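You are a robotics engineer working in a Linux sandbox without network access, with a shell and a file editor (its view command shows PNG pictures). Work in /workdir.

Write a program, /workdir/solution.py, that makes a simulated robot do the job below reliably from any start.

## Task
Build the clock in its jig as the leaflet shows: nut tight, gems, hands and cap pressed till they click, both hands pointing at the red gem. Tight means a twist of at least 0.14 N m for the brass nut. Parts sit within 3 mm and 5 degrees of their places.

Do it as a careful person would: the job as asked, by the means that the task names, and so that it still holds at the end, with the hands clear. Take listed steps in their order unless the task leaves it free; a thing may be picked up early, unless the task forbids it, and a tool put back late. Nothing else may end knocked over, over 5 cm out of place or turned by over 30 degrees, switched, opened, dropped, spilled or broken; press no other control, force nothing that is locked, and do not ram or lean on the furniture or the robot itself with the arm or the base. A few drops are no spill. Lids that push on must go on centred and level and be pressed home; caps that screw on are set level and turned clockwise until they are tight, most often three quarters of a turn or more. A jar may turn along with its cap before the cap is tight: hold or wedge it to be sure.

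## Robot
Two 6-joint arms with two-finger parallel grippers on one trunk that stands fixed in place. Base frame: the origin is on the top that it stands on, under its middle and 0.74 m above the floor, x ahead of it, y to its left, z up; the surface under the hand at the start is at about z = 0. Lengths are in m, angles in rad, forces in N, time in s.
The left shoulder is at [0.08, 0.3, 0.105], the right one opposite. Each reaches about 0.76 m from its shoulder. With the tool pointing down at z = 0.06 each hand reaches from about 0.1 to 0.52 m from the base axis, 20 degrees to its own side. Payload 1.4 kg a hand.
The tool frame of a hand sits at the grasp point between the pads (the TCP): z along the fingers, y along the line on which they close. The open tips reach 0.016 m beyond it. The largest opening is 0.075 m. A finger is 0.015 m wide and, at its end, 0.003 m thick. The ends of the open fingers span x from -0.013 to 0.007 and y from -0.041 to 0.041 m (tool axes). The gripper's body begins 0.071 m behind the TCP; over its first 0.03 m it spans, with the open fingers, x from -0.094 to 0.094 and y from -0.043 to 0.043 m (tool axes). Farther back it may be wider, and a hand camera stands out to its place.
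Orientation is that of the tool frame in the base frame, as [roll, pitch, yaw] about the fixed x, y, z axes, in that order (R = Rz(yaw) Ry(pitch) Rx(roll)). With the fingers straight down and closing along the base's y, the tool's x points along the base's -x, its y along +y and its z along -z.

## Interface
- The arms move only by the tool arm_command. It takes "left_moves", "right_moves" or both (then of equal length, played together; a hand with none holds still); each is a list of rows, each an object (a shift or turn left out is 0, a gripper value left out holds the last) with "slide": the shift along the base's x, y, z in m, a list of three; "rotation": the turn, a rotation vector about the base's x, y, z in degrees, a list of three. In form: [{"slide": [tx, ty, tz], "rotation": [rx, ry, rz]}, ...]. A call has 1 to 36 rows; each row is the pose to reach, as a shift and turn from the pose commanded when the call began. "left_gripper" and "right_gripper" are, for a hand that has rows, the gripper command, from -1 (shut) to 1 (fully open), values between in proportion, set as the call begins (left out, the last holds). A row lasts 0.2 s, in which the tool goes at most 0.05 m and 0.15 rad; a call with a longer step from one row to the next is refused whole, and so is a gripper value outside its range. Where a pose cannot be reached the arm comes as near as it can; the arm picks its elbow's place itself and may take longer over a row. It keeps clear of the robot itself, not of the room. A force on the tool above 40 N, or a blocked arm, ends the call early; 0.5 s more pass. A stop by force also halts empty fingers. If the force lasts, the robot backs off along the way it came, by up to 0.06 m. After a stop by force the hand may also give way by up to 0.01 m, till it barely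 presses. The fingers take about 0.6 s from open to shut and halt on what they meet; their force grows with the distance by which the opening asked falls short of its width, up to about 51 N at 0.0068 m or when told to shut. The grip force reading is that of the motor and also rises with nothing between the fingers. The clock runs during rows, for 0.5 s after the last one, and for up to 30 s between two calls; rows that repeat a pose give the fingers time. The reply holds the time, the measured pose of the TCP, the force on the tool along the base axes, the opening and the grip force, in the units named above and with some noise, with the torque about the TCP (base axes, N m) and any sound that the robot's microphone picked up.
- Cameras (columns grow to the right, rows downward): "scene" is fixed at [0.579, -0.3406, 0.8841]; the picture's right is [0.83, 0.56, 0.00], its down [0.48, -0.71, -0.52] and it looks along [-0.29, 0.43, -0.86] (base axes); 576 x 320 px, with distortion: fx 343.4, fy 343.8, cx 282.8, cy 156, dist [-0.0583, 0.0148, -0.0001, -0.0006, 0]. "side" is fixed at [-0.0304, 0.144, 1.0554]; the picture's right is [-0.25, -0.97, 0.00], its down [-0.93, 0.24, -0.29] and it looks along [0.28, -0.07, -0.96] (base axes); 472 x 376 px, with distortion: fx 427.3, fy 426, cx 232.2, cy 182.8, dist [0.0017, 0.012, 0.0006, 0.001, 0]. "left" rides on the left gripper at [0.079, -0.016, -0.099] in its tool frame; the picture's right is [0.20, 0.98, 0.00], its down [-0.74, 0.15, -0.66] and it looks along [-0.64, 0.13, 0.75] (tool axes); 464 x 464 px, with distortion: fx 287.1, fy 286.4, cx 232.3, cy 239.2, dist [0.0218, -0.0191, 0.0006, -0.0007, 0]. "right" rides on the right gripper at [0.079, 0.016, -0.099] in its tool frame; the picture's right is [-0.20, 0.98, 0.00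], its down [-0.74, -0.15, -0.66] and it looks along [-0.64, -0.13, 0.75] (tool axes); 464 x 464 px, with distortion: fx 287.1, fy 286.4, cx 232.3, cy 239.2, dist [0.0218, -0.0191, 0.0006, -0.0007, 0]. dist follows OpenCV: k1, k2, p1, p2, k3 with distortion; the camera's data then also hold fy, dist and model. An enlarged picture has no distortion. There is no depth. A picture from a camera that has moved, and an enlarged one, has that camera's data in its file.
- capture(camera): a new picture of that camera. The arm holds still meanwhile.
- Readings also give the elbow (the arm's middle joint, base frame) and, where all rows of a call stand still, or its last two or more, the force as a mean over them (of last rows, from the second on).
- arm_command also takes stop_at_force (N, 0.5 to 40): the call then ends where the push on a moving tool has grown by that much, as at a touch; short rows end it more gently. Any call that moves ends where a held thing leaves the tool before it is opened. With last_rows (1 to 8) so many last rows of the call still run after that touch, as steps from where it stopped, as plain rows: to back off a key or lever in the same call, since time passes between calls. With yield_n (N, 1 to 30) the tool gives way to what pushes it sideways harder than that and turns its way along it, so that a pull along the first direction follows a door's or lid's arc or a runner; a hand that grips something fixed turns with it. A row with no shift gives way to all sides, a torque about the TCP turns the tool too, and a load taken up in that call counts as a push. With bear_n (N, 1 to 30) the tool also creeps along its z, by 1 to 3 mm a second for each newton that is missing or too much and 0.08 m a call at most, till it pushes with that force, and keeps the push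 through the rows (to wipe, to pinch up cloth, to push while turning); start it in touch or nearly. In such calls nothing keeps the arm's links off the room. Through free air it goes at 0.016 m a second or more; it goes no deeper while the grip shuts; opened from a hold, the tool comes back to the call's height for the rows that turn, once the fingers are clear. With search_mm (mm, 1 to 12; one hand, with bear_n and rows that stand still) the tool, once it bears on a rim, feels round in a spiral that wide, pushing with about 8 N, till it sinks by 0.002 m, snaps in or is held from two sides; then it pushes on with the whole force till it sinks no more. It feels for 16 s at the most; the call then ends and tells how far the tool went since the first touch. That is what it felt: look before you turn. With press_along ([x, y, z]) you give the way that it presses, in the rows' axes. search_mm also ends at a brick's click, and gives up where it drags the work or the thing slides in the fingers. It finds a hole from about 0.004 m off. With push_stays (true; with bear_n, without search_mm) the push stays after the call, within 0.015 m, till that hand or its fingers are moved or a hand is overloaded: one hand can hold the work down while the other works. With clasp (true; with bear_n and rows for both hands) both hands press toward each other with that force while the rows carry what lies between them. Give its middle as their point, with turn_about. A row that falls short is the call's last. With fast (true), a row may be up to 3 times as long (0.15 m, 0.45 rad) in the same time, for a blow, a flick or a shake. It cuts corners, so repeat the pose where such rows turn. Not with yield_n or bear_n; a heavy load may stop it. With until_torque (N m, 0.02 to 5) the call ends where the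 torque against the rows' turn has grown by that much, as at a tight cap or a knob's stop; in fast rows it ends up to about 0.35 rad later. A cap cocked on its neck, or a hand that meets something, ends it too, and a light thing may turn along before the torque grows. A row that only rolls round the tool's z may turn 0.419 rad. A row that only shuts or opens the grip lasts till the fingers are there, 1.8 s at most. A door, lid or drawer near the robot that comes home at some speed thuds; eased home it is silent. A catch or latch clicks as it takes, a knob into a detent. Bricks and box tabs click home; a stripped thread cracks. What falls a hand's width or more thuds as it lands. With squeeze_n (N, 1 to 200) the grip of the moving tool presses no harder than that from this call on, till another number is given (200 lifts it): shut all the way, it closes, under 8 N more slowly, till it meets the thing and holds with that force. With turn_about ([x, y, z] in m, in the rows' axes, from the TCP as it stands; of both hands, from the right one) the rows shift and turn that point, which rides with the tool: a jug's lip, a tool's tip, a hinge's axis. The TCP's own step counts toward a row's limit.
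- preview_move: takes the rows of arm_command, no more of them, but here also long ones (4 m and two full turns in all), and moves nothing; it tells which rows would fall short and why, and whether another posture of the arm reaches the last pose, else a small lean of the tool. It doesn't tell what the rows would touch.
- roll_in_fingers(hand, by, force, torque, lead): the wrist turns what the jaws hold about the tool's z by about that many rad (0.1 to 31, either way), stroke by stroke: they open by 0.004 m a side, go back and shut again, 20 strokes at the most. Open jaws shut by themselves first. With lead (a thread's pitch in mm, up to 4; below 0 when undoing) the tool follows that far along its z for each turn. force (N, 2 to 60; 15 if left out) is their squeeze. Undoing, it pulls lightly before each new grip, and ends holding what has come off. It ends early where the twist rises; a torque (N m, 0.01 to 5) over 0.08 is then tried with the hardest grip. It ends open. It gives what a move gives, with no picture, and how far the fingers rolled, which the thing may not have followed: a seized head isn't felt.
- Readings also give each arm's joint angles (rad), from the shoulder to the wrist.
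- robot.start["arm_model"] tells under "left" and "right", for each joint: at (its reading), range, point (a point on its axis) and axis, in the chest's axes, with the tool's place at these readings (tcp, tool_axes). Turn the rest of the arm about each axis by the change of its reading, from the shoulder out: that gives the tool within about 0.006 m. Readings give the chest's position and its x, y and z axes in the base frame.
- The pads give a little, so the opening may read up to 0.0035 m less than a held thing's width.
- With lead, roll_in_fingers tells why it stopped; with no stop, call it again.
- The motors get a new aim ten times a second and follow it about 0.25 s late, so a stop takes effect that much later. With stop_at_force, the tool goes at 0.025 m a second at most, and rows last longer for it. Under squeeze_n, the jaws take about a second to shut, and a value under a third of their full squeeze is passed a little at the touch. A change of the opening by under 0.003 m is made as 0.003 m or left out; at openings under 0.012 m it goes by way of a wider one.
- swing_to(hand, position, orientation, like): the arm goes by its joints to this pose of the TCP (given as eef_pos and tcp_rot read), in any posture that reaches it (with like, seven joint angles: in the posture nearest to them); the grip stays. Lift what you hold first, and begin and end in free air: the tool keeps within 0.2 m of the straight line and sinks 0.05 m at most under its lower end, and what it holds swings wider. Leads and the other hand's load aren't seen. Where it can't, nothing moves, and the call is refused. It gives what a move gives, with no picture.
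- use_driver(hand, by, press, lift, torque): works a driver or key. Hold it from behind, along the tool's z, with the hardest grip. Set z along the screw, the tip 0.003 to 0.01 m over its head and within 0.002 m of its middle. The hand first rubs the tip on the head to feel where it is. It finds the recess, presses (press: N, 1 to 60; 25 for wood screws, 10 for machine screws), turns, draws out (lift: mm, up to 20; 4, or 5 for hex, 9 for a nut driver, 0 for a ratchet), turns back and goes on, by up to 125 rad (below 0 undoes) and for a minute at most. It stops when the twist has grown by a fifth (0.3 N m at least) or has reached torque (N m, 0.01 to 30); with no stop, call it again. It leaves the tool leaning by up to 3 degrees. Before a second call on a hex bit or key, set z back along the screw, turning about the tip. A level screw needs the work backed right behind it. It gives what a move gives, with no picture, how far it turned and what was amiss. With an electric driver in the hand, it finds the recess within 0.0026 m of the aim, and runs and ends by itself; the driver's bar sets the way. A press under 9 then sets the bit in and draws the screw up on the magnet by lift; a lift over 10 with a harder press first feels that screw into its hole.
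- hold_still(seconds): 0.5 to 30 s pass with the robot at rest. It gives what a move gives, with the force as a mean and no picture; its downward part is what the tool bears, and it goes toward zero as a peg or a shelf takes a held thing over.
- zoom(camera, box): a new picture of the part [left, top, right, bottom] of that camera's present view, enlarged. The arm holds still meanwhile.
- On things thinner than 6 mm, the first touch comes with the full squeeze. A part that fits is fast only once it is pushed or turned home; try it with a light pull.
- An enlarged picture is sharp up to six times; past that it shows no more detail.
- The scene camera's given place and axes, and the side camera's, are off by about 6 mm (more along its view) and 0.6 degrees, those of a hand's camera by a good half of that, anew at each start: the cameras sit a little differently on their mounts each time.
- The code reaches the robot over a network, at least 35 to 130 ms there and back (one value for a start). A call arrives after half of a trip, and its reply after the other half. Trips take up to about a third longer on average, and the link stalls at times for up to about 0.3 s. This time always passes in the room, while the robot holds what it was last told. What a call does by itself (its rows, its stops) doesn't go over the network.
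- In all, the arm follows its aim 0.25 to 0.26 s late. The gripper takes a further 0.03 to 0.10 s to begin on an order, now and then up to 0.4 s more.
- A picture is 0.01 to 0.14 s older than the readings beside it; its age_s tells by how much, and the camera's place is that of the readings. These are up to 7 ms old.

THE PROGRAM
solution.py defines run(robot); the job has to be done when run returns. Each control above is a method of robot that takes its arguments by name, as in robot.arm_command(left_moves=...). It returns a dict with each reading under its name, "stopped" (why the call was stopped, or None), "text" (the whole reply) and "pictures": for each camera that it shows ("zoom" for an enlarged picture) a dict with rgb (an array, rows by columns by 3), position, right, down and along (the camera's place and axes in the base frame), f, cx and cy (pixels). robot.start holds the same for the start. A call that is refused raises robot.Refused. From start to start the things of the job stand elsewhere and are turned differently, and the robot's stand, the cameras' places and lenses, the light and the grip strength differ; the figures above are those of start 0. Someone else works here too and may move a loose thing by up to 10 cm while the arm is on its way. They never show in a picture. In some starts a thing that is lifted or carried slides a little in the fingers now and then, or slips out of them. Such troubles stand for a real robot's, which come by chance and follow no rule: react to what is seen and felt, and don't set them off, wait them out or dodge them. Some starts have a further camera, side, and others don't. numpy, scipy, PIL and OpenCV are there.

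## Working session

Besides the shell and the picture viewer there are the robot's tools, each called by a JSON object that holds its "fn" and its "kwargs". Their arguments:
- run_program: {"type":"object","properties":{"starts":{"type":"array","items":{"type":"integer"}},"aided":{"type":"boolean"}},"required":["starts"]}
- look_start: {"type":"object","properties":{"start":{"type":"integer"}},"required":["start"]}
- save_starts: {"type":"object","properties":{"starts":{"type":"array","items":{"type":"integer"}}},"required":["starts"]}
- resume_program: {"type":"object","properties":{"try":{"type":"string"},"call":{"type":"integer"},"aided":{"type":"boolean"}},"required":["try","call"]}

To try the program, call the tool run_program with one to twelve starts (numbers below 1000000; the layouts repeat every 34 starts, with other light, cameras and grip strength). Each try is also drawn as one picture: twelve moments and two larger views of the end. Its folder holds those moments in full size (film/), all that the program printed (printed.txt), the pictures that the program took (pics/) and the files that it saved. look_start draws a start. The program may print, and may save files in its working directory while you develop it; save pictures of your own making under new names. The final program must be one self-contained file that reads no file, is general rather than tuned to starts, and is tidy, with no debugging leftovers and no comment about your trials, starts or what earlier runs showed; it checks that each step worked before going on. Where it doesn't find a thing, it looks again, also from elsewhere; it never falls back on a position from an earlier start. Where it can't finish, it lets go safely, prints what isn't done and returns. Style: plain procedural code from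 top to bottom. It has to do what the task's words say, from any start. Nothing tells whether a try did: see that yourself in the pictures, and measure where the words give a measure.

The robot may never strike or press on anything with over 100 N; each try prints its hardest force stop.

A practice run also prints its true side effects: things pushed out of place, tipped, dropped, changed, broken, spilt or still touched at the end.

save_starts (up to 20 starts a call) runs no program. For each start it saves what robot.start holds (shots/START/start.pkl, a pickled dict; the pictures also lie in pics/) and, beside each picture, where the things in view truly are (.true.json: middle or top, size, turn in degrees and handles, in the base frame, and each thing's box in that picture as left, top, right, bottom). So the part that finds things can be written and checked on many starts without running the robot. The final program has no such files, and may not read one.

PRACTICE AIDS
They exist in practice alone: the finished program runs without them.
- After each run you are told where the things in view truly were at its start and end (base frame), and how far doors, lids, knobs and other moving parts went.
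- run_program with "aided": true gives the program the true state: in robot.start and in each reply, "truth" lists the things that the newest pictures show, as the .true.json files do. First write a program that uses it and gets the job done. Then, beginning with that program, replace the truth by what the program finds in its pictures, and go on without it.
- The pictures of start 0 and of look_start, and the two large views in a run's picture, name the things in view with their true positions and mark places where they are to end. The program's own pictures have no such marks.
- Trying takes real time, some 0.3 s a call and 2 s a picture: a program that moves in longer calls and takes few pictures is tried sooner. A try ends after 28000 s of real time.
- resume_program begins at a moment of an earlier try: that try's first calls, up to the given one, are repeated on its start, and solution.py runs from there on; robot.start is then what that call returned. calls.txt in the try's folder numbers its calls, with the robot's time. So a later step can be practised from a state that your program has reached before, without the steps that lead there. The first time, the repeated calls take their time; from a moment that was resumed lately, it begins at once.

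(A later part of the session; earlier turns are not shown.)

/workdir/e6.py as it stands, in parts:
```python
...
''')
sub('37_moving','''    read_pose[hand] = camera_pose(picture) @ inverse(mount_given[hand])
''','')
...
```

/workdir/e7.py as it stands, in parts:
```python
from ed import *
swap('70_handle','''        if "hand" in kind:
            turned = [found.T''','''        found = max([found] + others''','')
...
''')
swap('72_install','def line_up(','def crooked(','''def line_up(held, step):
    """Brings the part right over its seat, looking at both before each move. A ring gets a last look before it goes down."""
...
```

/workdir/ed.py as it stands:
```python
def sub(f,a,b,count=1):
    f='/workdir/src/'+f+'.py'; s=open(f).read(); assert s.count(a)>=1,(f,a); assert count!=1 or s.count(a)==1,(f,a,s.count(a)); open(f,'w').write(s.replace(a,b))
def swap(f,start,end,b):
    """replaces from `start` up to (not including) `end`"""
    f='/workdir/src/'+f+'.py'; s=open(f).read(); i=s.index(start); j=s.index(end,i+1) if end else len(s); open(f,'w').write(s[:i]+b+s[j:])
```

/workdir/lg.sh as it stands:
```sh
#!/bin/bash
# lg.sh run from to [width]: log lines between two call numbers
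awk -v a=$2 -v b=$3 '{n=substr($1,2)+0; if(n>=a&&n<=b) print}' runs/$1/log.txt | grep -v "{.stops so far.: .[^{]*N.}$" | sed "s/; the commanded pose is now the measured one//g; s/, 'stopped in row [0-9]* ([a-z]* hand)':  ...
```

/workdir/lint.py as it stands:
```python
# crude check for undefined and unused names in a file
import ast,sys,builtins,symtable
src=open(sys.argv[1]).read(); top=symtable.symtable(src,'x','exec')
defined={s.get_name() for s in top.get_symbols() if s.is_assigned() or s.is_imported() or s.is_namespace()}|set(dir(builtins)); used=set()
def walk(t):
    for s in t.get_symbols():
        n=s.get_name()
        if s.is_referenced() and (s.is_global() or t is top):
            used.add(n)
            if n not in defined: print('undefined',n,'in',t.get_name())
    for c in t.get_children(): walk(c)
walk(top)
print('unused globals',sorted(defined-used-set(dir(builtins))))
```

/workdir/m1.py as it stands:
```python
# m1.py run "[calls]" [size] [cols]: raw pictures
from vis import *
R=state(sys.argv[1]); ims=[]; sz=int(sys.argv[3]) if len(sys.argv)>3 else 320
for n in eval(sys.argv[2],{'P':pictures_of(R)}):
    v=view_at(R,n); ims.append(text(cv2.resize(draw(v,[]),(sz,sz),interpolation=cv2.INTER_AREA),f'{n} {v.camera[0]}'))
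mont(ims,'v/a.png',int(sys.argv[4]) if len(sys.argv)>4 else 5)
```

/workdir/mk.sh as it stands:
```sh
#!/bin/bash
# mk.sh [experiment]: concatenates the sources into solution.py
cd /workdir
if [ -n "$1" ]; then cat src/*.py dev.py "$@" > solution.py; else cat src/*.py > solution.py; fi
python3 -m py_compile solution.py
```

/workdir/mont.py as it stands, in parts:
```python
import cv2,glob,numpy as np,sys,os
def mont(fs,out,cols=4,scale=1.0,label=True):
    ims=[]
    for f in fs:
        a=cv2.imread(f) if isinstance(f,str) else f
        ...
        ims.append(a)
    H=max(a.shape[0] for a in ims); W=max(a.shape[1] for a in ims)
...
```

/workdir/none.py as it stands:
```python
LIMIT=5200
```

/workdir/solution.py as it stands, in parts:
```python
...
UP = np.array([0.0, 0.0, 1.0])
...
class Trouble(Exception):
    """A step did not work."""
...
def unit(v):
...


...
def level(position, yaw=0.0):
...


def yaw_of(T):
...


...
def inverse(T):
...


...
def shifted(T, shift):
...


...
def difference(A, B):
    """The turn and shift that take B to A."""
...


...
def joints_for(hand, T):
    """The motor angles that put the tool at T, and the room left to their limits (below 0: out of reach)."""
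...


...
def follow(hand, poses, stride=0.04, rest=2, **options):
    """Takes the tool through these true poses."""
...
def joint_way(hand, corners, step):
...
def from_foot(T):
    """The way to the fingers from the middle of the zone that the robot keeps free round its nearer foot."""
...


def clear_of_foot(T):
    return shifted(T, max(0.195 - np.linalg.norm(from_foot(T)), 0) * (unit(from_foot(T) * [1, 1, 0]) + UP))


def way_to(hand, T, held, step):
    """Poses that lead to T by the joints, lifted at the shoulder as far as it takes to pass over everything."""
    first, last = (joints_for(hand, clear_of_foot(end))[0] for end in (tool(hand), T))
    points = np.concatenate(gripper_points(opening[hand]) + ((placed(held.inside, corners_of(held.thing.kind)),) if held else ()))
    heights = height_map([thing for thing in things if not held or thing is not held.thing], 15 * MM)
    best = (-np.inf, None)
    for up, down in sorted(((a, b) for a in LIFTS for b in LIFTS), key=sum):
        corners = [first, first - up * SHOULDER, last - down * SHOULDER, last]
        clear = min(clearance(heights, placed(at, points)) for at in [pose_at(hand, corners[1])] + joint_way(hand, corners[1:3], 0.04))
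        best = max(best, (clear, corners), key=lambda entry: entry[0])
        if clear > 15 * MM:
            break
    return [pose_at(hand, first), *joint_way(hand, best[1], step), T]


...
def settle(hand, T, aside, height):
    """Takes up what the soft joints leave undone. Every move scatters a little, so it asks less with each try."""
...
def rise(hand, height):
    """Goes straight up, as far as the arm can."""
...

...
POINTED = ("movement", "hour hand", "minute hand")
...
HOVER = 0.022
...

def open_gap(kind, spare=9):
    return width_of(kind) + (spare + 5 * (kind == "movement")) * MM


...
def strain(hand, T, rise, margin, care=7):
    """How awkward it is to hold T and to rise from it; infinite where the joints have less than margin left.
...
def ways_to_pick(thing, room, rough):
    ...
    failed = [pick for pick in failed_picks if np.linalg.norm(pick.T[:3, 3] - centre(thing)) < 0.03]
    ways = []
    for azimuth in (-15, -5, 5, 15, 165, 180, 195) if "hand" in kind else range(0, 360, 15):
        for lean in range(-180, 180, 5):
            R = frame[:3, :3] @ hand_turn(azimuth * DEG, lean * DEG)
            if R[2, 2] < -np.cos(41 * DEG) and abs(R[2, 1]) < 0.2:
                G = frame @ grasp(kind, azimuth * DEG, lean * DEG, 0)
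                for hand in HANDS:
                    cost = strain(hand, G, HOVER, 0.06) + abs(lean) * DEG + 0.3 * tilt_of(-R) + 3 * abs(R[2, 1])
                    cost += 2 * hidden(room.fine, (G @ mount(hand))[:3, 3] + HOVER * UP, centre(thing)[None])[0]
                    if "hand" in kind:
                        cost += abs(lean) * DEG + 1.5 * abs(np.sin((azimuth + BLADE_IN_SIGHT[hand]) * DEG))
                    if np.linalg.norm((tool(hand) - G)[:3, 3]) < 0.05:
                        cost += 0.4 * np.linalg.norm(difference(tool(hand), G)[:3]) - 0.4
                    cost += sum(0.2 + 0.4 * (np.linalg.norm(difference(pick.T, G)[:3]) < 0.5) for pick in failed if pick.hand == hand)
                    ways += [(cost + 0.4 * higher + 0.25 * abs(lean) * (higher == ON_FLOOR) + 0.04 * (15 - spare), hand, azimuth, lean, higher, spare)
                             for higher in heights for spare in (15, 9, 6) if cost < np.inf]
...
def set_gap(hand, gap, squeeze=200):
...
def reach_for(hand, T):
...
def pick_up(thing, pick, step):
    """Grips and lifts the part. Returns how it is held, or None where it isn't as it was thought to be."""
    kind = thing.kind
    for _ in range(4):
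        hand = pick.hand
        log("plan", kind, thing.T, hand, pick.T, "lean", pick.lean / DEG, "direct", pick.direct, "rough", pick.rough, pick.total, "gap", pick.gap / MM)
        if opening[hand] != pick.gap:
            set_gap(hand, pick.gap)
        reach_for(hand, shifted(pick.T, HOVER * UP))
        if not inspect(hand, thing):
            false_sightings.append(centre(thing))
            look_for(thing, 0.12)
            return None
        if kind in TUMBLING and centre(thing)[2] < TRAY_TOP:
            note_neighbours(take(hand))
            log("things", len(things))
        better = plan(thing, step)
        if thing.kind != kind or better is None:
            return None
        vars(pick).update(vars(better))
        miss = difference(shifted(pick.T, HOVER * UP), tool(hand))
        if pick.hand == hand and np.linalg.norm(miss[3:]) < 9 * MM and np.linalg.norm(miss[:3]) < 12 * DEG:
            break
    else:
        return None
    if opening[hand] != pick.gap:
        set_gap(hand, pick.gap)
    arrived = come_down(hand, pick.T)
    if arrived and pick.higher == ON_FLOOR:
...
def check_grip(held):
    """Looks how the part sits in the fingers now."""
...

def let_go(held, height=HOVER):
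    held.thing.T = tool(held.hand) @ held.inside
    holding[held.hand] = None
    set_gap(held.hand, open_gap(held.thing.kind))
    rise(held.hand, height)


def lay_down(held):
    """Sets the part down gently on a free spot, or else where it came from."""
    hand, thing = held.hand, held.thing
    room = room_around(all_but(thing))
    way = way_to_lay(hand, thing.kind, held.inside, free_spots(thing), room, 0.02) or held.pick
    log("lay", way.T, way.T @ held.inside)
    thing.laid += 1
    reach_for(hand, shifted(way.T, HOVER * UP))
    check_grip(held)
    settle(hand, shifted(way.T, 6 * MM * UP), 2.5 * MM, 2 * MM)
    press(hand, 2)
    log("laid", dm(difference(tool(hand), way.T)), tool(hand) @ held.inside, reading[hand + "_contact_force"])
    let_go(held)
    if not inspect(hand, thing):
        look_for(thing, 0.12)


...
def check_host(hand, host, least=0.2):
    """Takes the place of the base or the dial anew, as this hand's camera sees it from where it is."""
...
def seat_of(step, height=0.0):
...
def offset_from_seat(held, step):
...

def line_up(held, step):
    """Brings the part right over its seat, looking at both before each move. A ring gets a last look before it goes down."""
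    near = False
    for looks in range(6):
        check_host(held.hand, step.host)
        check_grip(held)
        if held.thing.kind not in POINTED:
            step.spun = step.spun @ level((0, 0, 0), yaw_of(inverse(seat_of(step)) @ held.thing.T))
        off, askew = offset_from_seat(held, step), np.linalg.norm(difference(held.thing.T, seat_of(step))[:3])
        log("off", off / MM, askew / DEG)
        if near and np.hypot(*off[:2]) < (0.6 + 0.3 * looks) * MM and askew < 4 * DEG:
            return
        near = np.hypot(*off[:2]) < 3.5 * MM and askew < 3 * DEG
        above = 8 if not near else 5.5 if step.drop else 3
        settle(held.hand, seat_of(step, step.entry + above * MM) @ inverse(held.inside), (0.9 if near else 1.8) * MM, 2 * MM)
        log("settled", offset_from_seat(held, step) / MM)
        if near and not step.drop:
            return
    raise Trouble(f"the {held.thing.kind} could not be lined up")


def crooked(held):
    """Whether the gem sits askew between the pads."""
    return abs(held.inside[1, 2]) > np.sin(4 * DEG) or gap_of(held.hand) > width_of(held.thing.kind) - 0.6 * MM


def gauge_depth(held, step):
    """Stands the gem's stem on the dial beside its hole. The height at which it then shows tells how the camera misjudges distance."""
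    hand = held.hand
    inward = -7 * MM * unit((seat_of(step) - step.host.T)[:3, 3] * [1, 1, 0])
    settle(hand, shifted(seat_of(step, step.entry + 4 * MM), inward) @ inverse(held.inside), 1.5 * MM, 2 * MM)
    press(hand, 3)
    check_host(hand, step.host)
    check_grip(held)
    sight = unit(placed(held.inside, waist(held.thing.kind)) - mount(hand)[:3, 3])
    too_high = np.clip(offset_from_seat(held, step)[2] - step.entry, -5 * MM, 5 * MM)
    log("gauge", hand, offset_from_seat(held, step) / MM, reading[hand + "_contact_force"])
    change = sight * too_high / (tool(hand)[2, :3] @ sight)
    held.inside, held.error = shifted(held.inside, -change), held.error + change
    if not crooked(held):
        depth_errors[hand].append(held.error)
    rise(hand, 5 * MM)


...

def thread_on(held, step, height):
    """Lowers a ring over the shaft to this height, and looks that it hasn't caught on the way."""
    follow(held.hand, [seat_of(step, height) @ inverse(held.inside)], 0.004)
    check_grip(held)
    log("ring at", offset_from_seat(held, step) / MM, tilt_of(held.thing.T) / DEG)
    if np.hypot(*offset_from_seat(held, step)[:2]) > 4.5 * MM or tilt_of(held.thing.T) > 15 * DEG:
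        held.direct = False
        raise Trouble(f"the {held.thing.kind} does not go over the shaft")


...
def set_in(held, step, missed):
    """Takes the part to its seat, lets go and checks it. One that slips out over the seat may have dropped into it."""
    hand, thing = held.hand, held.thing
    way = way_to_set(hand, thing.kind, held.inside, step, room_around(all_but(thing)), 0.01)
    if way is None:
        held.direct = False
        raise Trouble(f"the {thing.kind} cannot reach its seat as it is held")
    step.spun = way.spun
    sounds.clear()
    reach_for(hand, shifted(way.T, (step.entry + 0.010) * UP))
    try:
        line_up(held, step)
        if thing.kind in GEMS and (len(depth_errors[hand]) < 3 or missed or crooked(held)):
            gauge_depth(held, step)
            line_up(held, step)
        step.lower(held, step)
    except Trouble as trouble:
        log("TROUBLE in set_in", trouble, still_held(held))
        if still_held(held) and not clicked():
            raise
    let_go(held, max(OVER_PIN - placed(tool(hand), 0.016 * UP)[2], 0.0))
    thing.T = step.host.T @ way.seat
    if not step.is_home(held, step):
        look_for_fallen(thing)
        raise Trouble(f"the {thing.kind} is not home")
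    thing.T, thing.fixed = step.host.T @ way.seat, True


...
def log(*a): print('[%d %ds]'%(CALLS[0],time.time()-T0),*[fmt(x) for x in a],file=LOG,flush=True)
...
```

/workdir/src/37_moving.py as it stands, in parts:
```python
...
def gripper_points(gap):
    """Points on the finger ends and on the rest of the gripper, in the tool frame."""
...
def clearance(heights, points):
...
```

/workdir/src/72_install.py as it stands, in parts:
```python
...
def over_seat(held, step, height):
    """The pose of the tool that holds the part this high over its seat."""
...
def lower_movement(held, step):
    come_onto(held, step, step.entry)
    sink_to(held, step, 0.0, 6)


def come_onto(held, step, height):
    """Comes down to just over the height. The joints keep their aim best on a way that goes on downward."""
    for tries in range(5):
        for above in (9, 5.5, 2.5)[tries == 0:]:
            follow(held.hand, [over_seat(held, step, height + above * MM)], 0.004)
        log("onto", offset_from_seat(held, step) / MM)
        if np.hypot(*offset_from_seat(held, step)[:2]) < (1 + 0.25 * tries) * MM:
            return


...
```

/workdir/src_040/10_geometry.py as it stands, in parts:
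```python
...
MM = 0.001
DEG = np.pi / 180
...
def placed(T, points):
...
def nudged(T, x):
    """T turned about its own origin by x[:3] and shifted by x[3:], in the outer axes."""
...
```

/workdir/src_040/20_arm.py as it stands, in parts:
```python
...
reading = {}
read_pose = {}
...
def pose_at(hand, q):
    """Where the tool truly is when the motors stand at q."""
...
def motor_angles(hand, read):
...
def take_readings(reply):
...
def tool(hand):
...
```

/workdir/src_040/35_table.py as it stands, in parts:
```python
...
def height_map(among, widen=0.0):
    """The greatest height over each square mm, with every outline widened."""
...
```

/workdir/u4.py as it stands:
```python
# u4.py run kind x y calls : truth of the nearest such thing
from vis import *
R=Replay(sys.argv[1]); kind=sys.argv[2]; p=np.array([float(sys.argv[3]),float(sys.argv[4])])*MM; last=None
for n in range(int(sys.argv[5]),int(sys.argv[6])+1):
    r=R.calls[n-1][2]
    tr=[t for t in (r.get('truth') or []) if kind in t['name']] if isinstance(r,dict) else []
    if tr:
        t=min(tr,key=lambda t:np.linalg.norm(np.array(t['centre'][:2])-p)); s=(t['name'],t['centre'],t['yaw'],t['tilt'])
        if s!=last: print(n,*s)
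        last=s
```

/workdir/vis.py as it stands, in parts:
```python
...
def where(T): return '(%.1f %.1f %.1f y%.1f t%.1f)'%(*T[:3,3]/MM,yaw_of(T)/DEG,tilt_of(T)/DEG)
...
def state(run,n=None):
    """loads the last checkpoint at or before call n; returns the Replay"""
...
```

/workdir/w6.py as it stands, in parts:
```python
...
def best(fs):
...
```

```bash
cd /workdir && cat > b9.py <<'E'
# b9.py run n: rows of call n as calibrated tool positions with clearance
from vis import *
R=state(sys.argv[1],int(sys.argv[2])); n=int(sys.argv[2])
for c in R.calls[:n-1]:
    if isinstance(c[2],dict): take_readings(c[2])
c=R.calls[n-1]; h='left' if 'left_moves' in c[1] else 'right'; P=read_pose[h].copy(); H=height_map(things)
for i,row in enumerate(c[1][h+'_moves'],1):
    A=nudged(P,np.r_[np.array(row['rotation'])*DEG,row['slide']]); q=motor_angles(h,A); T=pose_at(h,q); e,r=gripper_points(.028)
    print(i,where(T),q,'clear %.0f %.0f'%(clearance(H,placed(T,e))/MM,clearance(H,placed(T,r))/MM))
take_readings(c[2]); print('end',where(tool(h)),motor_angles(h,read_pose[h]),c[2][h+'_contact_force'],c[2][h+'_wrist_torque'])
print([(t.kind,where(t.T)) for t in things if np.linalg.norm((t.T-tool(h))[:2,3])<.25])
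E
python3 b9.py 040_start53 101; python3 u4.py 040_start53 movement 128 208 95 108 | cut -c1-100; ls runs/040_start53/film | head -3; python3 m1.py 040_start53 "[99,107]" 400 2
```

```text
1 (139.7 202.3 64.6 y133.3 t153.7) [-0.86  0.09  2.15  1.3   0.02 -0.05] clear 48 71
2 (141.1 200.6 71.2 y133.2 t157.2) [-0.86  0.03  2.15  1.3   0.02 -0.05] clear 54 83
3 (142.2 199.1 77.8 y133.1 t160.6) [-0.86 -0.03  2.15  1.3   0.02 -0.05] clear 61 93
4 (142.2 199.1 77.8 y133.1 t160.6) [-0.86 -0.03  2.15  1.3   0.02 -0.05] clear 61 93
5 (141.3 200.7 78.1 y126.1 t162.7) [-0.89 -0.08  2.17  1.28  0.02 -0.14] clear 61 95
6 (140.8 202.0 78.2 y119.3 t164.8) [-0.92 -0.12  2.19  1.27  0.02 -0.23] clear 60 -197
7 (140.7 202.8 78.1 y112.6 t166.9) [-0.95 -0.16  2.21  1.25  0.02 -0.32] clear 60 -200
8 (140.8 203.1 77.8 y105.9 t169.0) [-0.97 -0.21  2.24  1.24  0.02 -0.4 ] clear 60 -207
9 (141.2 203.0 77.4 y99.3 t171.1) [-1.   -0.25  2.26  1.22  0.02 -0.49] clear 60 -210
10 (141.7 202.3 77.0 y92.7 t173.2) [-1.03 -0.29  2.28  1.21  0.03 -0.58] clear 59 105
11 (142.4 201.0 76.5 y86.1 t175.3) [-1.06 -0.34  2.3   1.19  0.03 -0.67] clear 59 107
12 (143.0 199.2 76.1 y79.5 t177.4) [-1.08 -0.38  2.32  1.18  0.03 -0.76] clear 59 108
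13 (143.6 196.8 75.7 y72.8 t179.5) [-1.11 -0.42  2.34  1.16  0.03 -0.84] clear 60 110
14 (143.6 196.8 75.7 y72.8 t179.5) [-1.11 -0.42  2.34  1.16  0.03 -0.84] clear 60 110
15 (143.6 196.8 75.7 y72.8 t179.5) [-1.11 -0.42  2.34  1.16  0.03 -0.84] clear 60 110
16 (128.3 207.7 56.9 y72.8 t179.5) [-1.17 -0.48  2.45  1.11  0.03 -0.78] clear 41 91
17 (128.3 207.7 56.9 y72.8 t179.5) [-1.17 -0.48  2.45  1.11  0.03 -0.78] clear 41 91
end (143.3 198.8 74.3 y73.2 t177.3) [-1.14 -0.48  2.38  1.14  0.06 -0.81] [-0.4, 0.5, 5.3] [0.02, 0.11, 0.04]
[('base', '(323.1 25.6 0.0 y0.1 t0.0)'), ('dial', '(385.7 232.8 30.0 y-3.6 t0.0)')]
95 clock movement [0.146, 0.217, 0.027] 163.0 0
00_0s.png
01_86s.png
02_231s.png
```

```bash
cd /workdir && cat > e8.py <<'E'
from ed import *
swap('72_install','def line_up(','def crooked(','''def come_onto(held, step):
    """Comes down to just over where the part enters. The joints keep their aim best on a way that goes on downward."""
    for tries in range(5):
        for above in (9, 6, 3) if tries or offset_from_seat(held, step)[2] < step.entry + 7.5 * MM else (6, 3):
            follow(held.hand, [over_seat(held, step, step.entry + above * MM)], 0.004)
        log("onto", offset_from_seat(held, step) / MM)
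        if np.hypot(*offset_from_seat(held, step)[:2]) < (1.1 + 0.2 * tries) * MM:
            return


def line_up(held, step):
    """Brings the part over its seat, looking at both before each move."""
    kind = held.thing.kind
    for looks in range(6):
        check_host(held.hand, step.host)
        if check_grip(held) < 0.45 and "hand" in kind:
            held.direct = False
            raise Trouble(f"the blade of the {kind} does not show between the fingers")
        if kind not in POINTED:
            step.spun = step.spun @ level((0, 0, 0), yaw_of(inverse(seat_of(step)) @ held.thing.T))
        off, askew = offset_from_seat(held, step), np.linalg.norm(difference(held.thing.T, seat_of(step))[:3])
        log("off", off / MM, askew / DEG)
        if np.hypot(*off[:2]) < 3.5 * MM and askew < (3 + 0.3 * looks) * DEG:
            return
        settle(held.hand, over_seat(held, step, step.entry + 10 * MM), 1.8 * MM, 2 * MM)
    raise Trouble(f"the {kind} could not be lined up")


''')
swap('72_install','def come_onto(held, step, height)','def thread_on(','')
sub('72_install','''    come_onto(held, step, step.entry)
''','',2)
sub('72_install','''        step.lower(held, step)
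''','''        come_onto(held, step)
        step.lower(held, step)
''')
sub('72_install','''    inward = -7 * MM * unit((seat_of(step) - step.host.T)[:3, 3] * [1, 1, 0])
''','''    inward = -7 * MM * unit((seat_of(step) - step.host.T)[:3, 3] * [1, 1, 0])
''')
# vertical ends near the foot
swap('37_moving','def clear_of_foot(','def way_to(','''def clear_of_foot(T):
    """Two poses that lead from T away from the robot's foot if it is close to that: straight up, then outward."""
    short = max(0.195 - np.linalg.norm(from_foot(T)), 0)
    return shifted(T, short * UP), shifted(T, short * (UP + unit(from_foot(T) * [1, 1, 0])))


''')
sub('37_moving','''    first, last = (joints_for(hand, clear_of_foot(end))[0] for end in (tool(hand), T))
''','''    leaving, arriving = clear_of_foot(tool(hand)), clear_of_foot(T)
    first, last = joints_for(hand, leaving[1])[0], joints_for(hand, arriving[1])[0]
''')
sub('37_moving','return [pose_at(hand, first), *joint_way(hand, best[1], step), T]','return [*leaving, *joint_way(hand, best[1], step), arriving[0], T]')
# hover
sub('60_plan','''def open_gap(''','''def hover(kind):
    """How far over its grasp the fingers are clear of the part."""
    return HOVER + 0.018 * (kind == "movement")


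def open_gap(''')
sub('60_plan','cost = strain(hand, G, HOVER, 0.06)','cost = strain(hand, G, hover(kind), 0.06)')
sub('70_handle','reach_for(hand, shifted(pick.T, HOVER * UP))','reach_for(hand, shifted(pick.T, hover(kind) * UP))')
sub('70_handle','difference(shifted(pick.T, HOVER * UP), tool(hand))','difference(shifted(pick.T, hover(kind) * UP), tool(hand))')
sub('70_handle','''        set_gap(hand, pick.gap)
        rise(hand, HOVER)''','''        set_gap(hand, pick.gap)
        rise(hand, hover(kind))''')
sub('70_handle','def let_go(held, height=HOVER):','def let_go(held, height):')
sub('70_handle','    let_go(held)\n','    let_go(held, hover(thing.kind))\n')
E
python3 e8.py; ./mk.sh none.py; python3 lint.py solution.py; grep -h "in the way" -B4 runs/040_start36/log.txt runs/040_start56/log.txt | cut -c1-200 | head -24
```

```text
undefined BLOB in resume
unused globals ['LIMIT', '_', 'go_on']
[317 1024s] CHECKPOINT red gem
[317 1025s] plan blue gem (445.8 121.9 4.0 y-4.6 t0.1) left (445.9 122.1 22.3 y-126.4 t179.9) lean 0.0 direct True rough False 0.09 gap 31.0
[321 1029s] inspect left blue gem (447.3 121.4 3.6 y-1.5 t0.1) q 0.74 s 0.85 moved [1.5, -0.5, -0.4] sunk 0.39
[322 1030s] things 23
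[326 1032s] TROUBLE blue gem something is in the way of the left hand
[327 1034s] plan blue gem (447.3 121.4 4.0 y-1.5 t0.1) left (447.3 121.6 22.3 y-114.6 t179.9) lean 0.0 direct True rough False 0.3 gap 31.0
[329 1035s] inspect left blue gem (447.6 121.5 4.7 y0.9 t0.4) q 0.75 s 0.85 moved [0.3, 0.1, 0.7] sunk -0.71
[330 1036s] things 23
[335 1039s] TROUBLE blue gem something is in the way of the left hand
--
[727 1749s] in hand green gem q 0.4 s 0.37 r[0.6, 3.2, 0.2] s[0.7, 0.1, -4.5] [-1.4, 0.2, 10.0]
[730 1755s] host dial q 0.48 r[0.6, 0.1, 0.2] s[2.7, 1.9, -1.2]
[731 1756s] in hand green gem q 0.27 s 0.15 r[0.6, 1.5, 0.3] s[2.2, -0.0, -3.7] [-0.2, 0.4, 7.6]
[731 1756s] off [-0.7, 3.4, 14.7] 0.81
[736 1774s] TROUBLE in set_in something is in the way of the left hand True
[736 1774s] TROUBLE green gem something is in the way of the left hand
--
[742 1782s] settled [0.1, -0.2, 12.1]
[743 1783s] host dial q 0.48 r[-0.0, 0.1, 0.5] s[0.4, 1.5, -0.8]
[744 1784s] in hand green gem q 0.3 s 0.23 r[-0.4, -4.8, 0.2] s[0.4, -0.1, -1.9] [-1.5, 0.3, 9.4]
[744 1784s] off [-0.4, -1.2, 13.0] 0.28
[748 1802s] TROUBLE in set_in something is in the way of the left hand True
[748 1802s] TROUBLE green gem something is in the way of the left hand
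```

```bash
cd /workdir && ./lg.sh 040_start36 326 350 170 | head -16; python3 z7.py 040_start36 323 326 | cut -c1-170;  python3 z7.py 040_start56 732 736 | cut -c1-170; python3 m1.py 040_start36 "[321,322]" 400 2; cp v/a.png v/b1.png; python3 m1.py 040_start56 "[727,731]" 400 2; python3 -c "
import cv2,numpy as np; cv2.imwrite('v/a.png',np.hstack([cv2.imread('v/b1.png'),cv2.imread('v/a.png')]))"
```

```text
[326 1032s] TROUBLE blue gem something is in the way of the left hand
[327 1034s] plan blue gem (447.3 121.4 4.0 y-1.5 t0.1) left (447.3 121.6 22.3 y-114.6 t179.9) lean 0.0 direct True rough False 0.3 gap 31.0
[329 1035s] inspect left blue gem (447.6 121.5 4.7 y0.9 t0.4) q 0.75 s 0.85 moved [0.3,0.1,0.7] sunk -0.71
[330 1036s] things 23
[335 1039s] TROUBLE blue gem something is in the way of the left hand
[336 1042s] plan blue gem (447.6 121.5 4.0 y0.9 t0.4) left (447.2 121.5 22.8 y-168.6 t174.8) lean 5.0 direct True rough False 0.6 gap 31.0
[338 1044s] inspect left blue gem (446.2 122.3 3.7 y2.9 t0.4) q 0.77 s 0.87 moved [-1.4,0.8,-0.3] sunk 0.34
[339 1046s] things 23
[342 1048s] arrived True r[-0.0,0.3,-0.2] s[-0.5,0.6,-0.2]
[343 1049s] gap blue gem 7 15.6
[344 1050s] gap blue gem 200 14.6
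[346 1051s] in hand blue gem q 0.83 s 0.8 r[-0.7,0.0,-0.0] s[1.4,0.1,-1.2] [2.8,0.1,13.8]
[349 1056s] host dial q 0.52 r[-0.2,-0.3,-0.4] s[1.1,-2.0,-0.3]
[350 1056s] in hand blue gem q 0.68 s 0.74 r[0.0,-1.6,0.0] s[0.6,-0.2,-1.0] [2.9,0.1,13.8]
[350 1056s] off [-1.4,0.6,14.4] 1.21
323 l 4 ask [ -0.2  -1.1 -10.3] did [  0.2  -1.3 -12. ] at [443.5 122.4  30.8] F [1.8, -1.2, 0.3] gap 30.6   
324 l 4 ask [  0.4  -0.3 -10.2] did [-1.7 -0.3 -4. ] at [441.8 122.1  26.8] F [2.7, 1.2, 9.9] gap 30.6   
325 l 3 ask [ 2.1 -0.  -6.2] did [ 0.   0.1 -1.6] at [441.8 122.2  25.2] F [-1.4, 2.7, 17.2] gap 30.8   
326 l 3 ask [ 2.1 -0.1 -4.6] did [-0.6  0.  -0.6] at [441.2 122.2  24.6] F [-0.4, 3.5, 25.3] gap 30.8   
732 l 3 ask [ 3.2 -0.7 -7.7] did [ 2.3 -0.2 -4.6] at [403.2 148.6  66. ] F [-3.2, 0.3, 4.3] gap 16.0   
733 l 3 ask [ 2.   0.7 -3.2] did [ 0.2  0.6 -1. ] at [403.4 149.2  65. ] F [-2.1, -2.1, 10.9] gap 16.0   
734 l 3 ask [ 1.8  0.1 -2.2] did [ 0.4  0.8 -0.1] at [403.8 150.   64.9] F [-3.3, -3.0, 13.8] gap 16.0   
735 l 3 ask [ 1.4 -0.7 -2.1] did [ 0.2  0.6 -0.2] at [404.  150.6  64.7] F [-3.8, -5.4, 18.6] gap 16.0   
736 l 3 ask [ 1.2 -1.3 -1.9] did [ 0.1 -0.1 -0.4] at [404.1 150.5  64.3] F [-3.7, -4.3, 21.0] gap 16.0   
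```

View /workdir/v/a.png

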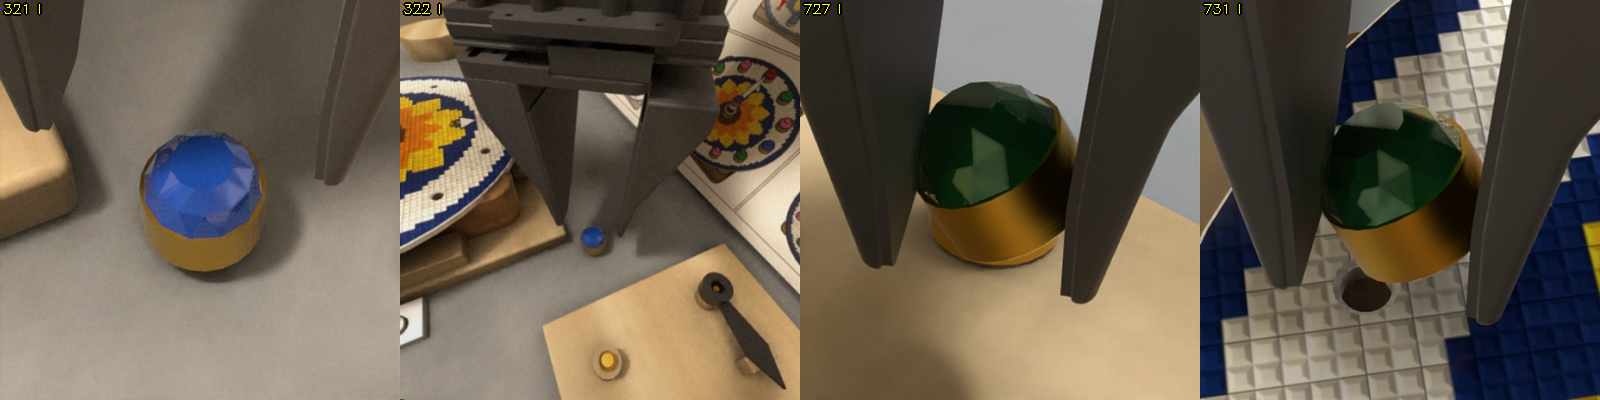

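```bash
cd /workdir
./mk.sh none.py
```

```text
(no output)
```

{"fn": "run_program", "kwargs": {"starts": [87,82,74,57], "aided": true}}

```text
start 87: the program ran to its end; ended at 1582 s after 828 calls; force stops 0; side effects: none; picture: runs/041_start87/film.png
truly, at the start (base frame, m): clock movement middle [0.146, 0.217, 0.027], turned 163.0 degrees; rubber washer middle [0.422, -0.135, 0.02], turned -90.0 degrees; clock dial middle [0.399, 0.236, 0.032], turned -94.0 degrees; steel washer middle [0.422, -0.185, 0.019], turned -90.0 degrees; brass nut middle [0.422, -0.235, 0.022], turned -90.0 degrees; hour hand middle [0.482, -0.148, 0.022], turned 180.0 degrees; minute hand middle [0.482, -0.258, 0.022], turned -180.0 degrees; centre cap middle [0.414, -0.351, 0.006], turned -165.0 degrees; green gem middle [0.38, -0.163, 0.008], turned 6.0 degrees; pink gem middle [0.362, -0.268, 0.008], turned -142.0 degrees; blue gem middle [0.174, -0.051, 0.008], turned -168.0 degrees; green gem middle [0.292, -0.265, 0.017], turned -90.0 degrees; pink gem middle [0.172, -0.125, 0.009], turned 20.0 degrees; blue gem middle [0.332, -0.185, 0.017], turned -90.0 degrees; green gem middle [0.252, -0.225, 0.017], turned -90.0 degrees; pink gem middle [0.306, -0.098, 0.009], turned 60.0 degrees
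truly, at the end (base frame, m): clock movement middle [0.331, 0.03, 0.047], turned -90.0 degrees; rubber washer middle [0.337, 0.03, 0.038], turned -62.0 degrees; clock dial middle [0.337, 0.031, 0.042], turned -90.0 degrees; steel washer middle [0.337, 0.031, 0.045], turned 14.0 degrees; brass nut middle [0.337, 0.03, 0.05], turned -55.0 degrees; hour hand middle [0.355, 0.03, 0.058], turned -90.0 degrees; minute hand middle [0.365, 0.03, 0.066], turned -90.0 degrees; centre cap middle [0.337, 0.03, 0.076], turned -119.0 degrees; green gem middle [0.375, 0.097, 0.049], turned 112.0 degrees; pink gem middle [0.403, 0.069, 0.049], turned -68.0 degrees; blue gem middle [0.337, 0.107, 0.049], turned -51.0 degrees; green gem middle [0.299, -0.035, 0.049], turned -47.0 degrees; pink gem middle [0.271, -0.007, 0.049], turned 20.0 degrees; blue gem middle [0.337, -0.045, 0.049], turned -46.0 degrees; green gem middle [0.271, 0.069, 0.049], turned -149.0 degrees; pink gem middle [0.299, 0.096, 0.049], turned 174.0 degrees
The clock is built.

start 82: the program ran to its end; ended at 2541 s after 1503 calls; force stops 0; side effects: none; picture: runs/041_start82/film.png
truly, at the start (base frame, m): clock movement middle [0.135, 0.194, 0.027], turned -179.0 degrees; rubber washer middle [0.41, -0.051, 0.02], turned -88.0 degrees; clock dial middle [0.384, 0.398, 0.032], turned -121.0 degrees; steel washer middle [0.412, -0.101, 0.019], turned -88.0 degrees; brass nut middle [0.414, -0.151, 0.022], turned -88.0 degrees; hour hand middle [0.471, -0.062, 0.022], turned -178.0 degrees; minute hand middle [0.475, -0.171, 0.022], turned -178.0 degrees; centre cap middle [0.382, -0.187, 0.006], turned 75.0 degrees; green gem middle [0.292, -0.085, 0.017], turned -90.0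 degrees; pink gem middle [0.332, -0.125, 0.017], turned -90.0 degrees; blue gem middle [0.098, 0.053, 0.008], turned 115.0 degrees; green gem middle [0.202, -0.137, 0.008], turned -21.0 degrees; pink gem middle [0.212, -0.187, 0.009], turned -162.0 degrees; blue gem middle [0.38, -0.066, 0.009], turned 88.0 degrees; green gem middle [0.11, -0.017, 0.009], turned 35.0 degrees; pink gem middle [0.199, 0.007, 0.009], turned 94.0 degrees
truly, at the end (base frame, m): clock movement middle [0.332, 0.13, 0.047], turned -90.0 degrees; rubber washer middle [0.338, 0.13, 0.038], turned -73.0 degrees; clock dial middle [0.338, 0.131, 0.042], turned -90.0 degrees; steel washer middle [0.339, 0.13, 0.045], turned -100.0 degrees; brass nut middle [0.338, 0.13, 0.05], turned -68.0 degrees; hour hand middle [0.355, 0.13, 0.058], turned -91.0 degrees; minute hand middle [0.365, 0.13, 0.066], turned -90.0 degrees; centre cap middle [0.338, 0.13, 0.076], turned 71.0 degrees; green gem middle [0.377, 0.196, 0.049], turned 35.0 degrees; pink gem middle [0.272, 0.093, 0.049], turned -59.0 degrees; blue gem middle [0.262, 0.131, 0.049], turned 147.0 degrees; green gem middle [0.404, 0.092, 0.049], turned -98.0 degrees; pink gem middle [0.375, 0.064, 0.049], turned -67.0 degrees; blue gem middle [0.339, 0.207, 0.049], turned -105.0 degrees; green gem middle [0.273, 0.169, 0.049], turned 85.0 degrees; pink gem middle [0.404, 0.168, 0.049], turned 129.0 degrees
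green gem: the green gem does not find its way in
solution.py:489: RuntimeWarning: invalid value encountered in scalar divide
  score = total / np.maximum(seen, 0.6 * np.sum(colours != ""))
green gem: the left camera does not show the dial
green gem: the green gem is not home
cap: the cap does not find its way in
cap: the cap does not find its way in
The clock is built.

start 74: the program ran to its end; ended at 1561 s after 859 calls; force stops 0; side effects: none; picture: runs/041_start74/film.png
truly, at the start (base frame, m): clock movement middle [0.153, 0.512, 0.027], turned 107.0 degrees; rubber washer middle [0.422, 0.165, 0.02], turned -90.0 degrees; clock dial middle [0.365, 0.631, 0.032], turned -100.0 degrees; steel washer middle [0.422, 0.115, 0.019], turned -90.0 degrees; brass nut middle [0.422, 0.065, 0.022], turned -90.0 degrees; hour hand middle [0.482, 0.152, 0.022], turned 180.0 degrees; minute hand middle [0.482, 0.042, 0.022], turned -180.0 degrees; centre cap middle [0.375, -0.014, 0.006], turned 21.0 degrees; green gem middle [0.297, 0.121, 0.017], turned -93.0 degrees; pink gem middle [0.335, 0.079, 0.017], turned -93.0 degrees; blue gem middle [0.204, 0.145, 0.008], turned -58.0 degrees; green gem middle [0.287, -0.028, 0.008], turned -83.0 degrees; pink gem middle [0.204, -0.01, 0.008], turned -77.0 degrees; blue gem middle [0.337, 0.119, 0.017], turned -93.0 degrees; green gem middle [0.164, 0.197, 0.009], turned -102.0 degrees; pink gem middle [0.3, 0.161, 0.017], turned -93.0 degrees
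truly, at the end (base frame, m): clock movement middle [0.33, 0.33, 0.047], turned -90.0 degrees; rubber washer middle [0.336, 0.331, 0.038], turned -69.0 degrees; clock dial middle [0.336, 0.33, 0.042], turned -89.0 degrees; steel washer middle [0.336, 0.33, 0.045], turned -24.0 degrees; brass nut middle [0.336, 0.33, 0.05], turned -166.0 degrees; hour hand middle [0.353, 0.331, 0.058], turned -88.0 degrees; minute hand middle [0.363, 0.331, 0.066], turned -89.0 degrees; centre cap middle [0.336, 0.33, 0.076], turned -10.0 degrees; green gem middle [0.27, 0.367, 0.049], turned -33.0 degrees; pink gem middle [0.271, 0.291, 0.049], turned -56.0 degrees; blue gem middle [0.335, 0.406, 0.049], turned 48.0 degrees; green gem middle [0.403, 0.293, 0.049], turned 54.0 degrees; pink gem middle [0.297, 0.395, 0.049], turned 11.0 degrees; blue gem middle [0.26, 0.329, 0.049], turned -48.0 degrees; green gem middle [0.373, 0.396, 0.049], turned 39.0 degrees; pink gem middle [0.375, 0.265, 0.049], turned -66.0 degrees
blue gem: the blue gem does not find its way in
pink gem: the pink gem does not find its way in
pink gem: the pink gem does not find its way in
The clock is built.

start 57: the program ran to its end; ended at 1523 s after 828 calls; force stops 0; side effects: none; picture: runs/041_start57/film.png
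truly, at the start (base frame, m): clock movement middle [0.14, 0.49, 0.027], turned -80.0 degrees; rubber washer middle [0.428, 0.071, 0.02], turned -88.0 degrees; clock dial middle [0.417, 0.528, 0.032], turned -100.0 degrees; steel washer middle [0.43, 0.021, 0.019], turned -88.0 degrees; brass nut middle [0.431, -0.029, 0.022], turned -88.0 degrees; hour hand middle [0.489, 0.06, 0.022], turned -178.0 degrees; minute hand middle [0.492, -0.05, 0.022], turned -178.0 degrees; centre cap middle [0.439, -0.117, 0.014], turned 69.0 degrees; green gem middle [0.292, 0.015, 0.017], turned -90.0 degrees; pink gem middle [0.332, -0.025, 0.017], turned -90.0 degrees; green gem middle [0.197, -0.145, 0.008], turned 138.0 degrees; pink gem middle [0.252, -0.065, 0.017], turned -90.0 degrees; blue gem middle [0.38, 0.034, 0.008], turned -26.0 degrees; green gem middle [0.136, -0.063, 0.009], turned 33.0 degrees; pink gem middle [0.187, 0.087, 0.009], turned 169.0 degrees; blue gem middle [0.347, -0.128, 0.009], turned -143.0 degrees
truly, at the end (base frame, m): clock movement middle [0.331, 0.23, 0.047], turned -91.0 degrees; rubber washer middle [0.338, 0.23, 0.038], turned -13.0 degrees; clock dial middle [0.337, 0.229, 0.042], turned -90.0 degrees; steel washer middle [0.337, 0.229, 0.045], turned 134.0 degrees; brass nut middle [0.337, 0.23, 0.05], turned -180.0 degrees; hour hand middle [0.355, 0.23, 0.058], turned -89.0 degrees; minute hand middle [0.365, 0.23, 0.066], turned -89.0 degrees; centre cap middle [0.337, 0.23, 0.076], turned 109.0 degrees; green gem middle [0.271, 0.267, 0.049], turned -46.0 degrees; pink gem middle [0.376, 0.163, 0.049], turned -30.0 degrees; blue gem middle [0.338, 0.153, 0.049], turned -130.0 degrees; green gem middle [0.3, 0.163, 0.049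], turned 161.0 degrees; pink gem middle [0.403, 0.267, 0.049], turned -28.0 degrees; blue gem middle [0.337, 0.305, 0.049], turned 10.0 degrees; green gem middle [0.375, 0.295, 0.049], turned 111.0 degrees; pink gem middle [0.299, 0.295, 0.049], turned -130.0 degrees
The clock is built.
```

```bash
cd /workdir && grep -n "TROUBLE" runs/041_start82/log.txt runs/041_start74/log.txt | grep -v "in set_in" | cut -c1-150; n=$(grep -m1 "TROUBLE" runs/041_start82/log.txt | sed 's/^\[\([0-9]*\).*/\1/'); ./lg.sh 041_start82 $((n-32)) $((n+30)) 150 | head -64
```

```text
runs/041_start82/log.txt:463:[753 1610s] TROUBLE green gem the green gem does not find its way in
runs/041_start82/log.txt:478:[769 1640s] TROUBLE green gem the left camera does not show the dial
runs/041_start82/log.txt:562:[916 1968s] TROUBLE green gem the green gem is not home
runs/041_start82/log.txt:937:[1432 2871s] TROUBLE cap the cap does not find its way in
runs/041_start82/log.txt:968:[1466 3023s] TROUBLE cap the cap does not find its way in
runs/041_start74/log.txt:236:[422 1013s] TROUBLE blue gem the blue gem does not find its way in
runs/041_start74/log.txt:458:[702 1743s] TROUBLE pink gem the pink gem does not find its way in
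runs/041_start74/log.txt:485:[730 1855s] TROUBLE pink gem the pink gem does not find its way in
[721 1512s]   > preview_move {} {'every row is in reach': ''}
[723 1514s] arrived True r[0.2,0.1,-0.0] s[-0.3,0.8,0.3]
[724 1516s] gap green gem 7 15.2
[725 1517s] gap green gem 200 14.5
[727 1519s] in hand green gem q 0.85 s 0.84 r[-0.5,-1.3,0.3] s[0.6,0.2,-2.4] [5.8,0.1,13.9]
[730 1524s] host dial q 0.69 r[0.1,-0.5,-0.5] s[1.6,-2.7,-0.7]
[731 1525s] in hand green gem q 0.75 s 0.58 r[-0.4,-1.3,0.3] s[1.0,-0.2,-1.6] [6.0,0.1,13.6]
[731 1525s] off [-3.3,2.7,13.2] 0.81
[734 1528s] host dial q 0.75 r[0.0,0.3,0.1] s[0.3,0.6,0.2]
[735 1528s] in hand green gem q 0.74 s 0.57 r[0.1,-0.4,0.2] s[0.9,-0.2,-1.4] [6.0,0.1,13.6]
[735 1528s] off [0.9,-0.5,15.5] 0.76
[737 1531s] onto [-2.2,-0.2,5.3]
[740 1536s] onto [-0.8,0.0,9.0]
[741 1542s] touched at [-2.0,0.3,2.9] [-1.7,0.8,8.9]
[742 1546s] rubbed to [-1.5,-0.2,3.3] [-4.7,2.0,3.8]
[743 1555s] pressed to [1.4,-0.1,-6.5] [-9.1,5.8,28.7]
[744 1558s] relaxed to [2.9,-0.3,3.5] [-2.4,1.0,-0.9]
[745 1565s] rubbed to [2.1,-0.2,0.6] [-3.1,1.0,7.8]
[746 1574s] pressed to [2.0,-0.2,-6.8] [-8.3,4.7,26.4]
[747 1577s] relaxed to [0.9,-0.5,3.2] [-1.3,0.7,0.1]
[748 1594s] rubbed to [0.1,-0.7,1.6] [1.0,-1.7,6.0]
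[749 1604s] pressed to [0.4,-0.8,-6.6] [-7.5,5.8,28.2]
[750 1608s] relaxed to [-0.6,-0.1,2.5] [-1.8,0.8,-0.2]
[751 1609s] host dial q 0.67 r[-0.1,-0.1,0.2] s[1.5,-1.0,-0.1]
[752 1609s] in hand green gem q 0.74 s 0.64 r[0.3,31.9,-0.3] s[1.8,-0.1,-4.9] [5.3,0.2,11.5]
[752 1609s] no click at [-4.9,-0.0,5.1]
[753 1610s] TROUBLE in set_in the green gem does not find its way in True
[753 1610s] TROUBLE green gem the green gem does not find its way in
[756 1617s] host dial q 0.39 r[-0.4,-0.1,0.3] s[-0.6,-0.7,-0.0]
[757 1618s] in hand green gem q 0.79 s 0.73 r[0.4,0.6,-0.0] s[1.3,-0.3,-2.1] [5.7,0.1,10.9]
[757 1618s] off [-3.0,-0.4,16.1] 1.58
[760 1626s] host dial q 0.6 r[-0.9,0.8,-1.3] s[0.9,-3.6,2.0]
[761 1628s] in hand green gem q 0.44 s 0.64 r[0.2,0.8,-0.2] s[1.2,-0.3,-1.8] [6.1,0.0,10.5]
[761 1628s] gauge left [-3.5,-10.2,2.2] [-0.7,0.5,4.0]
[763 1634s] host dial q 0.41 r[-0.5,-1.6,0.1] s[4.8,-4.8,-0.4]
[764 1635s] in hand green gem q 0.46 s 0.47 r[0.1,0.1,0.1] s[12.8,-3.0,-19.6] [6.3,0.0,10.2]
[764 1635s] off [12.3,-10.8,2.8] 2.03
[766 1638s] host dial q 0.29 r[1.3,0.8,-0.4] s[-12.8,-4.5,-2.2]
[767 1638s] in hand green gem q 0.71 s 0.61 r[0.2,-0.7,0.2] s[12.4,-3.0,-19.1] [6.2,0.1,10.3]
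[767 1638s] off [-9.5,12.1,17.4] 1.8
[769 1640s] host dial q 0.19 r[0.2,1.7,0.9] s[-1.6,-1.6,1.2]
[769 1640s] TROUBLE in set_in the left camera does not show the dial True
[769 1640s] TROUBLE green gem the left camera does not show the dial
[770 1642s] lay (236.8 -74.3 42.0 y-166.9 t150.0) (253.9 -67.1 16.1 y11.8 t30.0)
[773 1651s] in hand green gem q 0.78 s 0.72 r[0.0,-0.0,0.5] s[12.4,-3.0,-19.1] [6.0,0.1,10.4]
[775 1655s] laid r[0.3,0.2,0.1] s[-0.5,0.1,-2.7] (253.5 -66.8 13.3 y11.7 t30.1) [-0.4,1.2,1.3]
[778 1657s] inspect failed green gem None
[779 1658s] inspect failed green gem None
```

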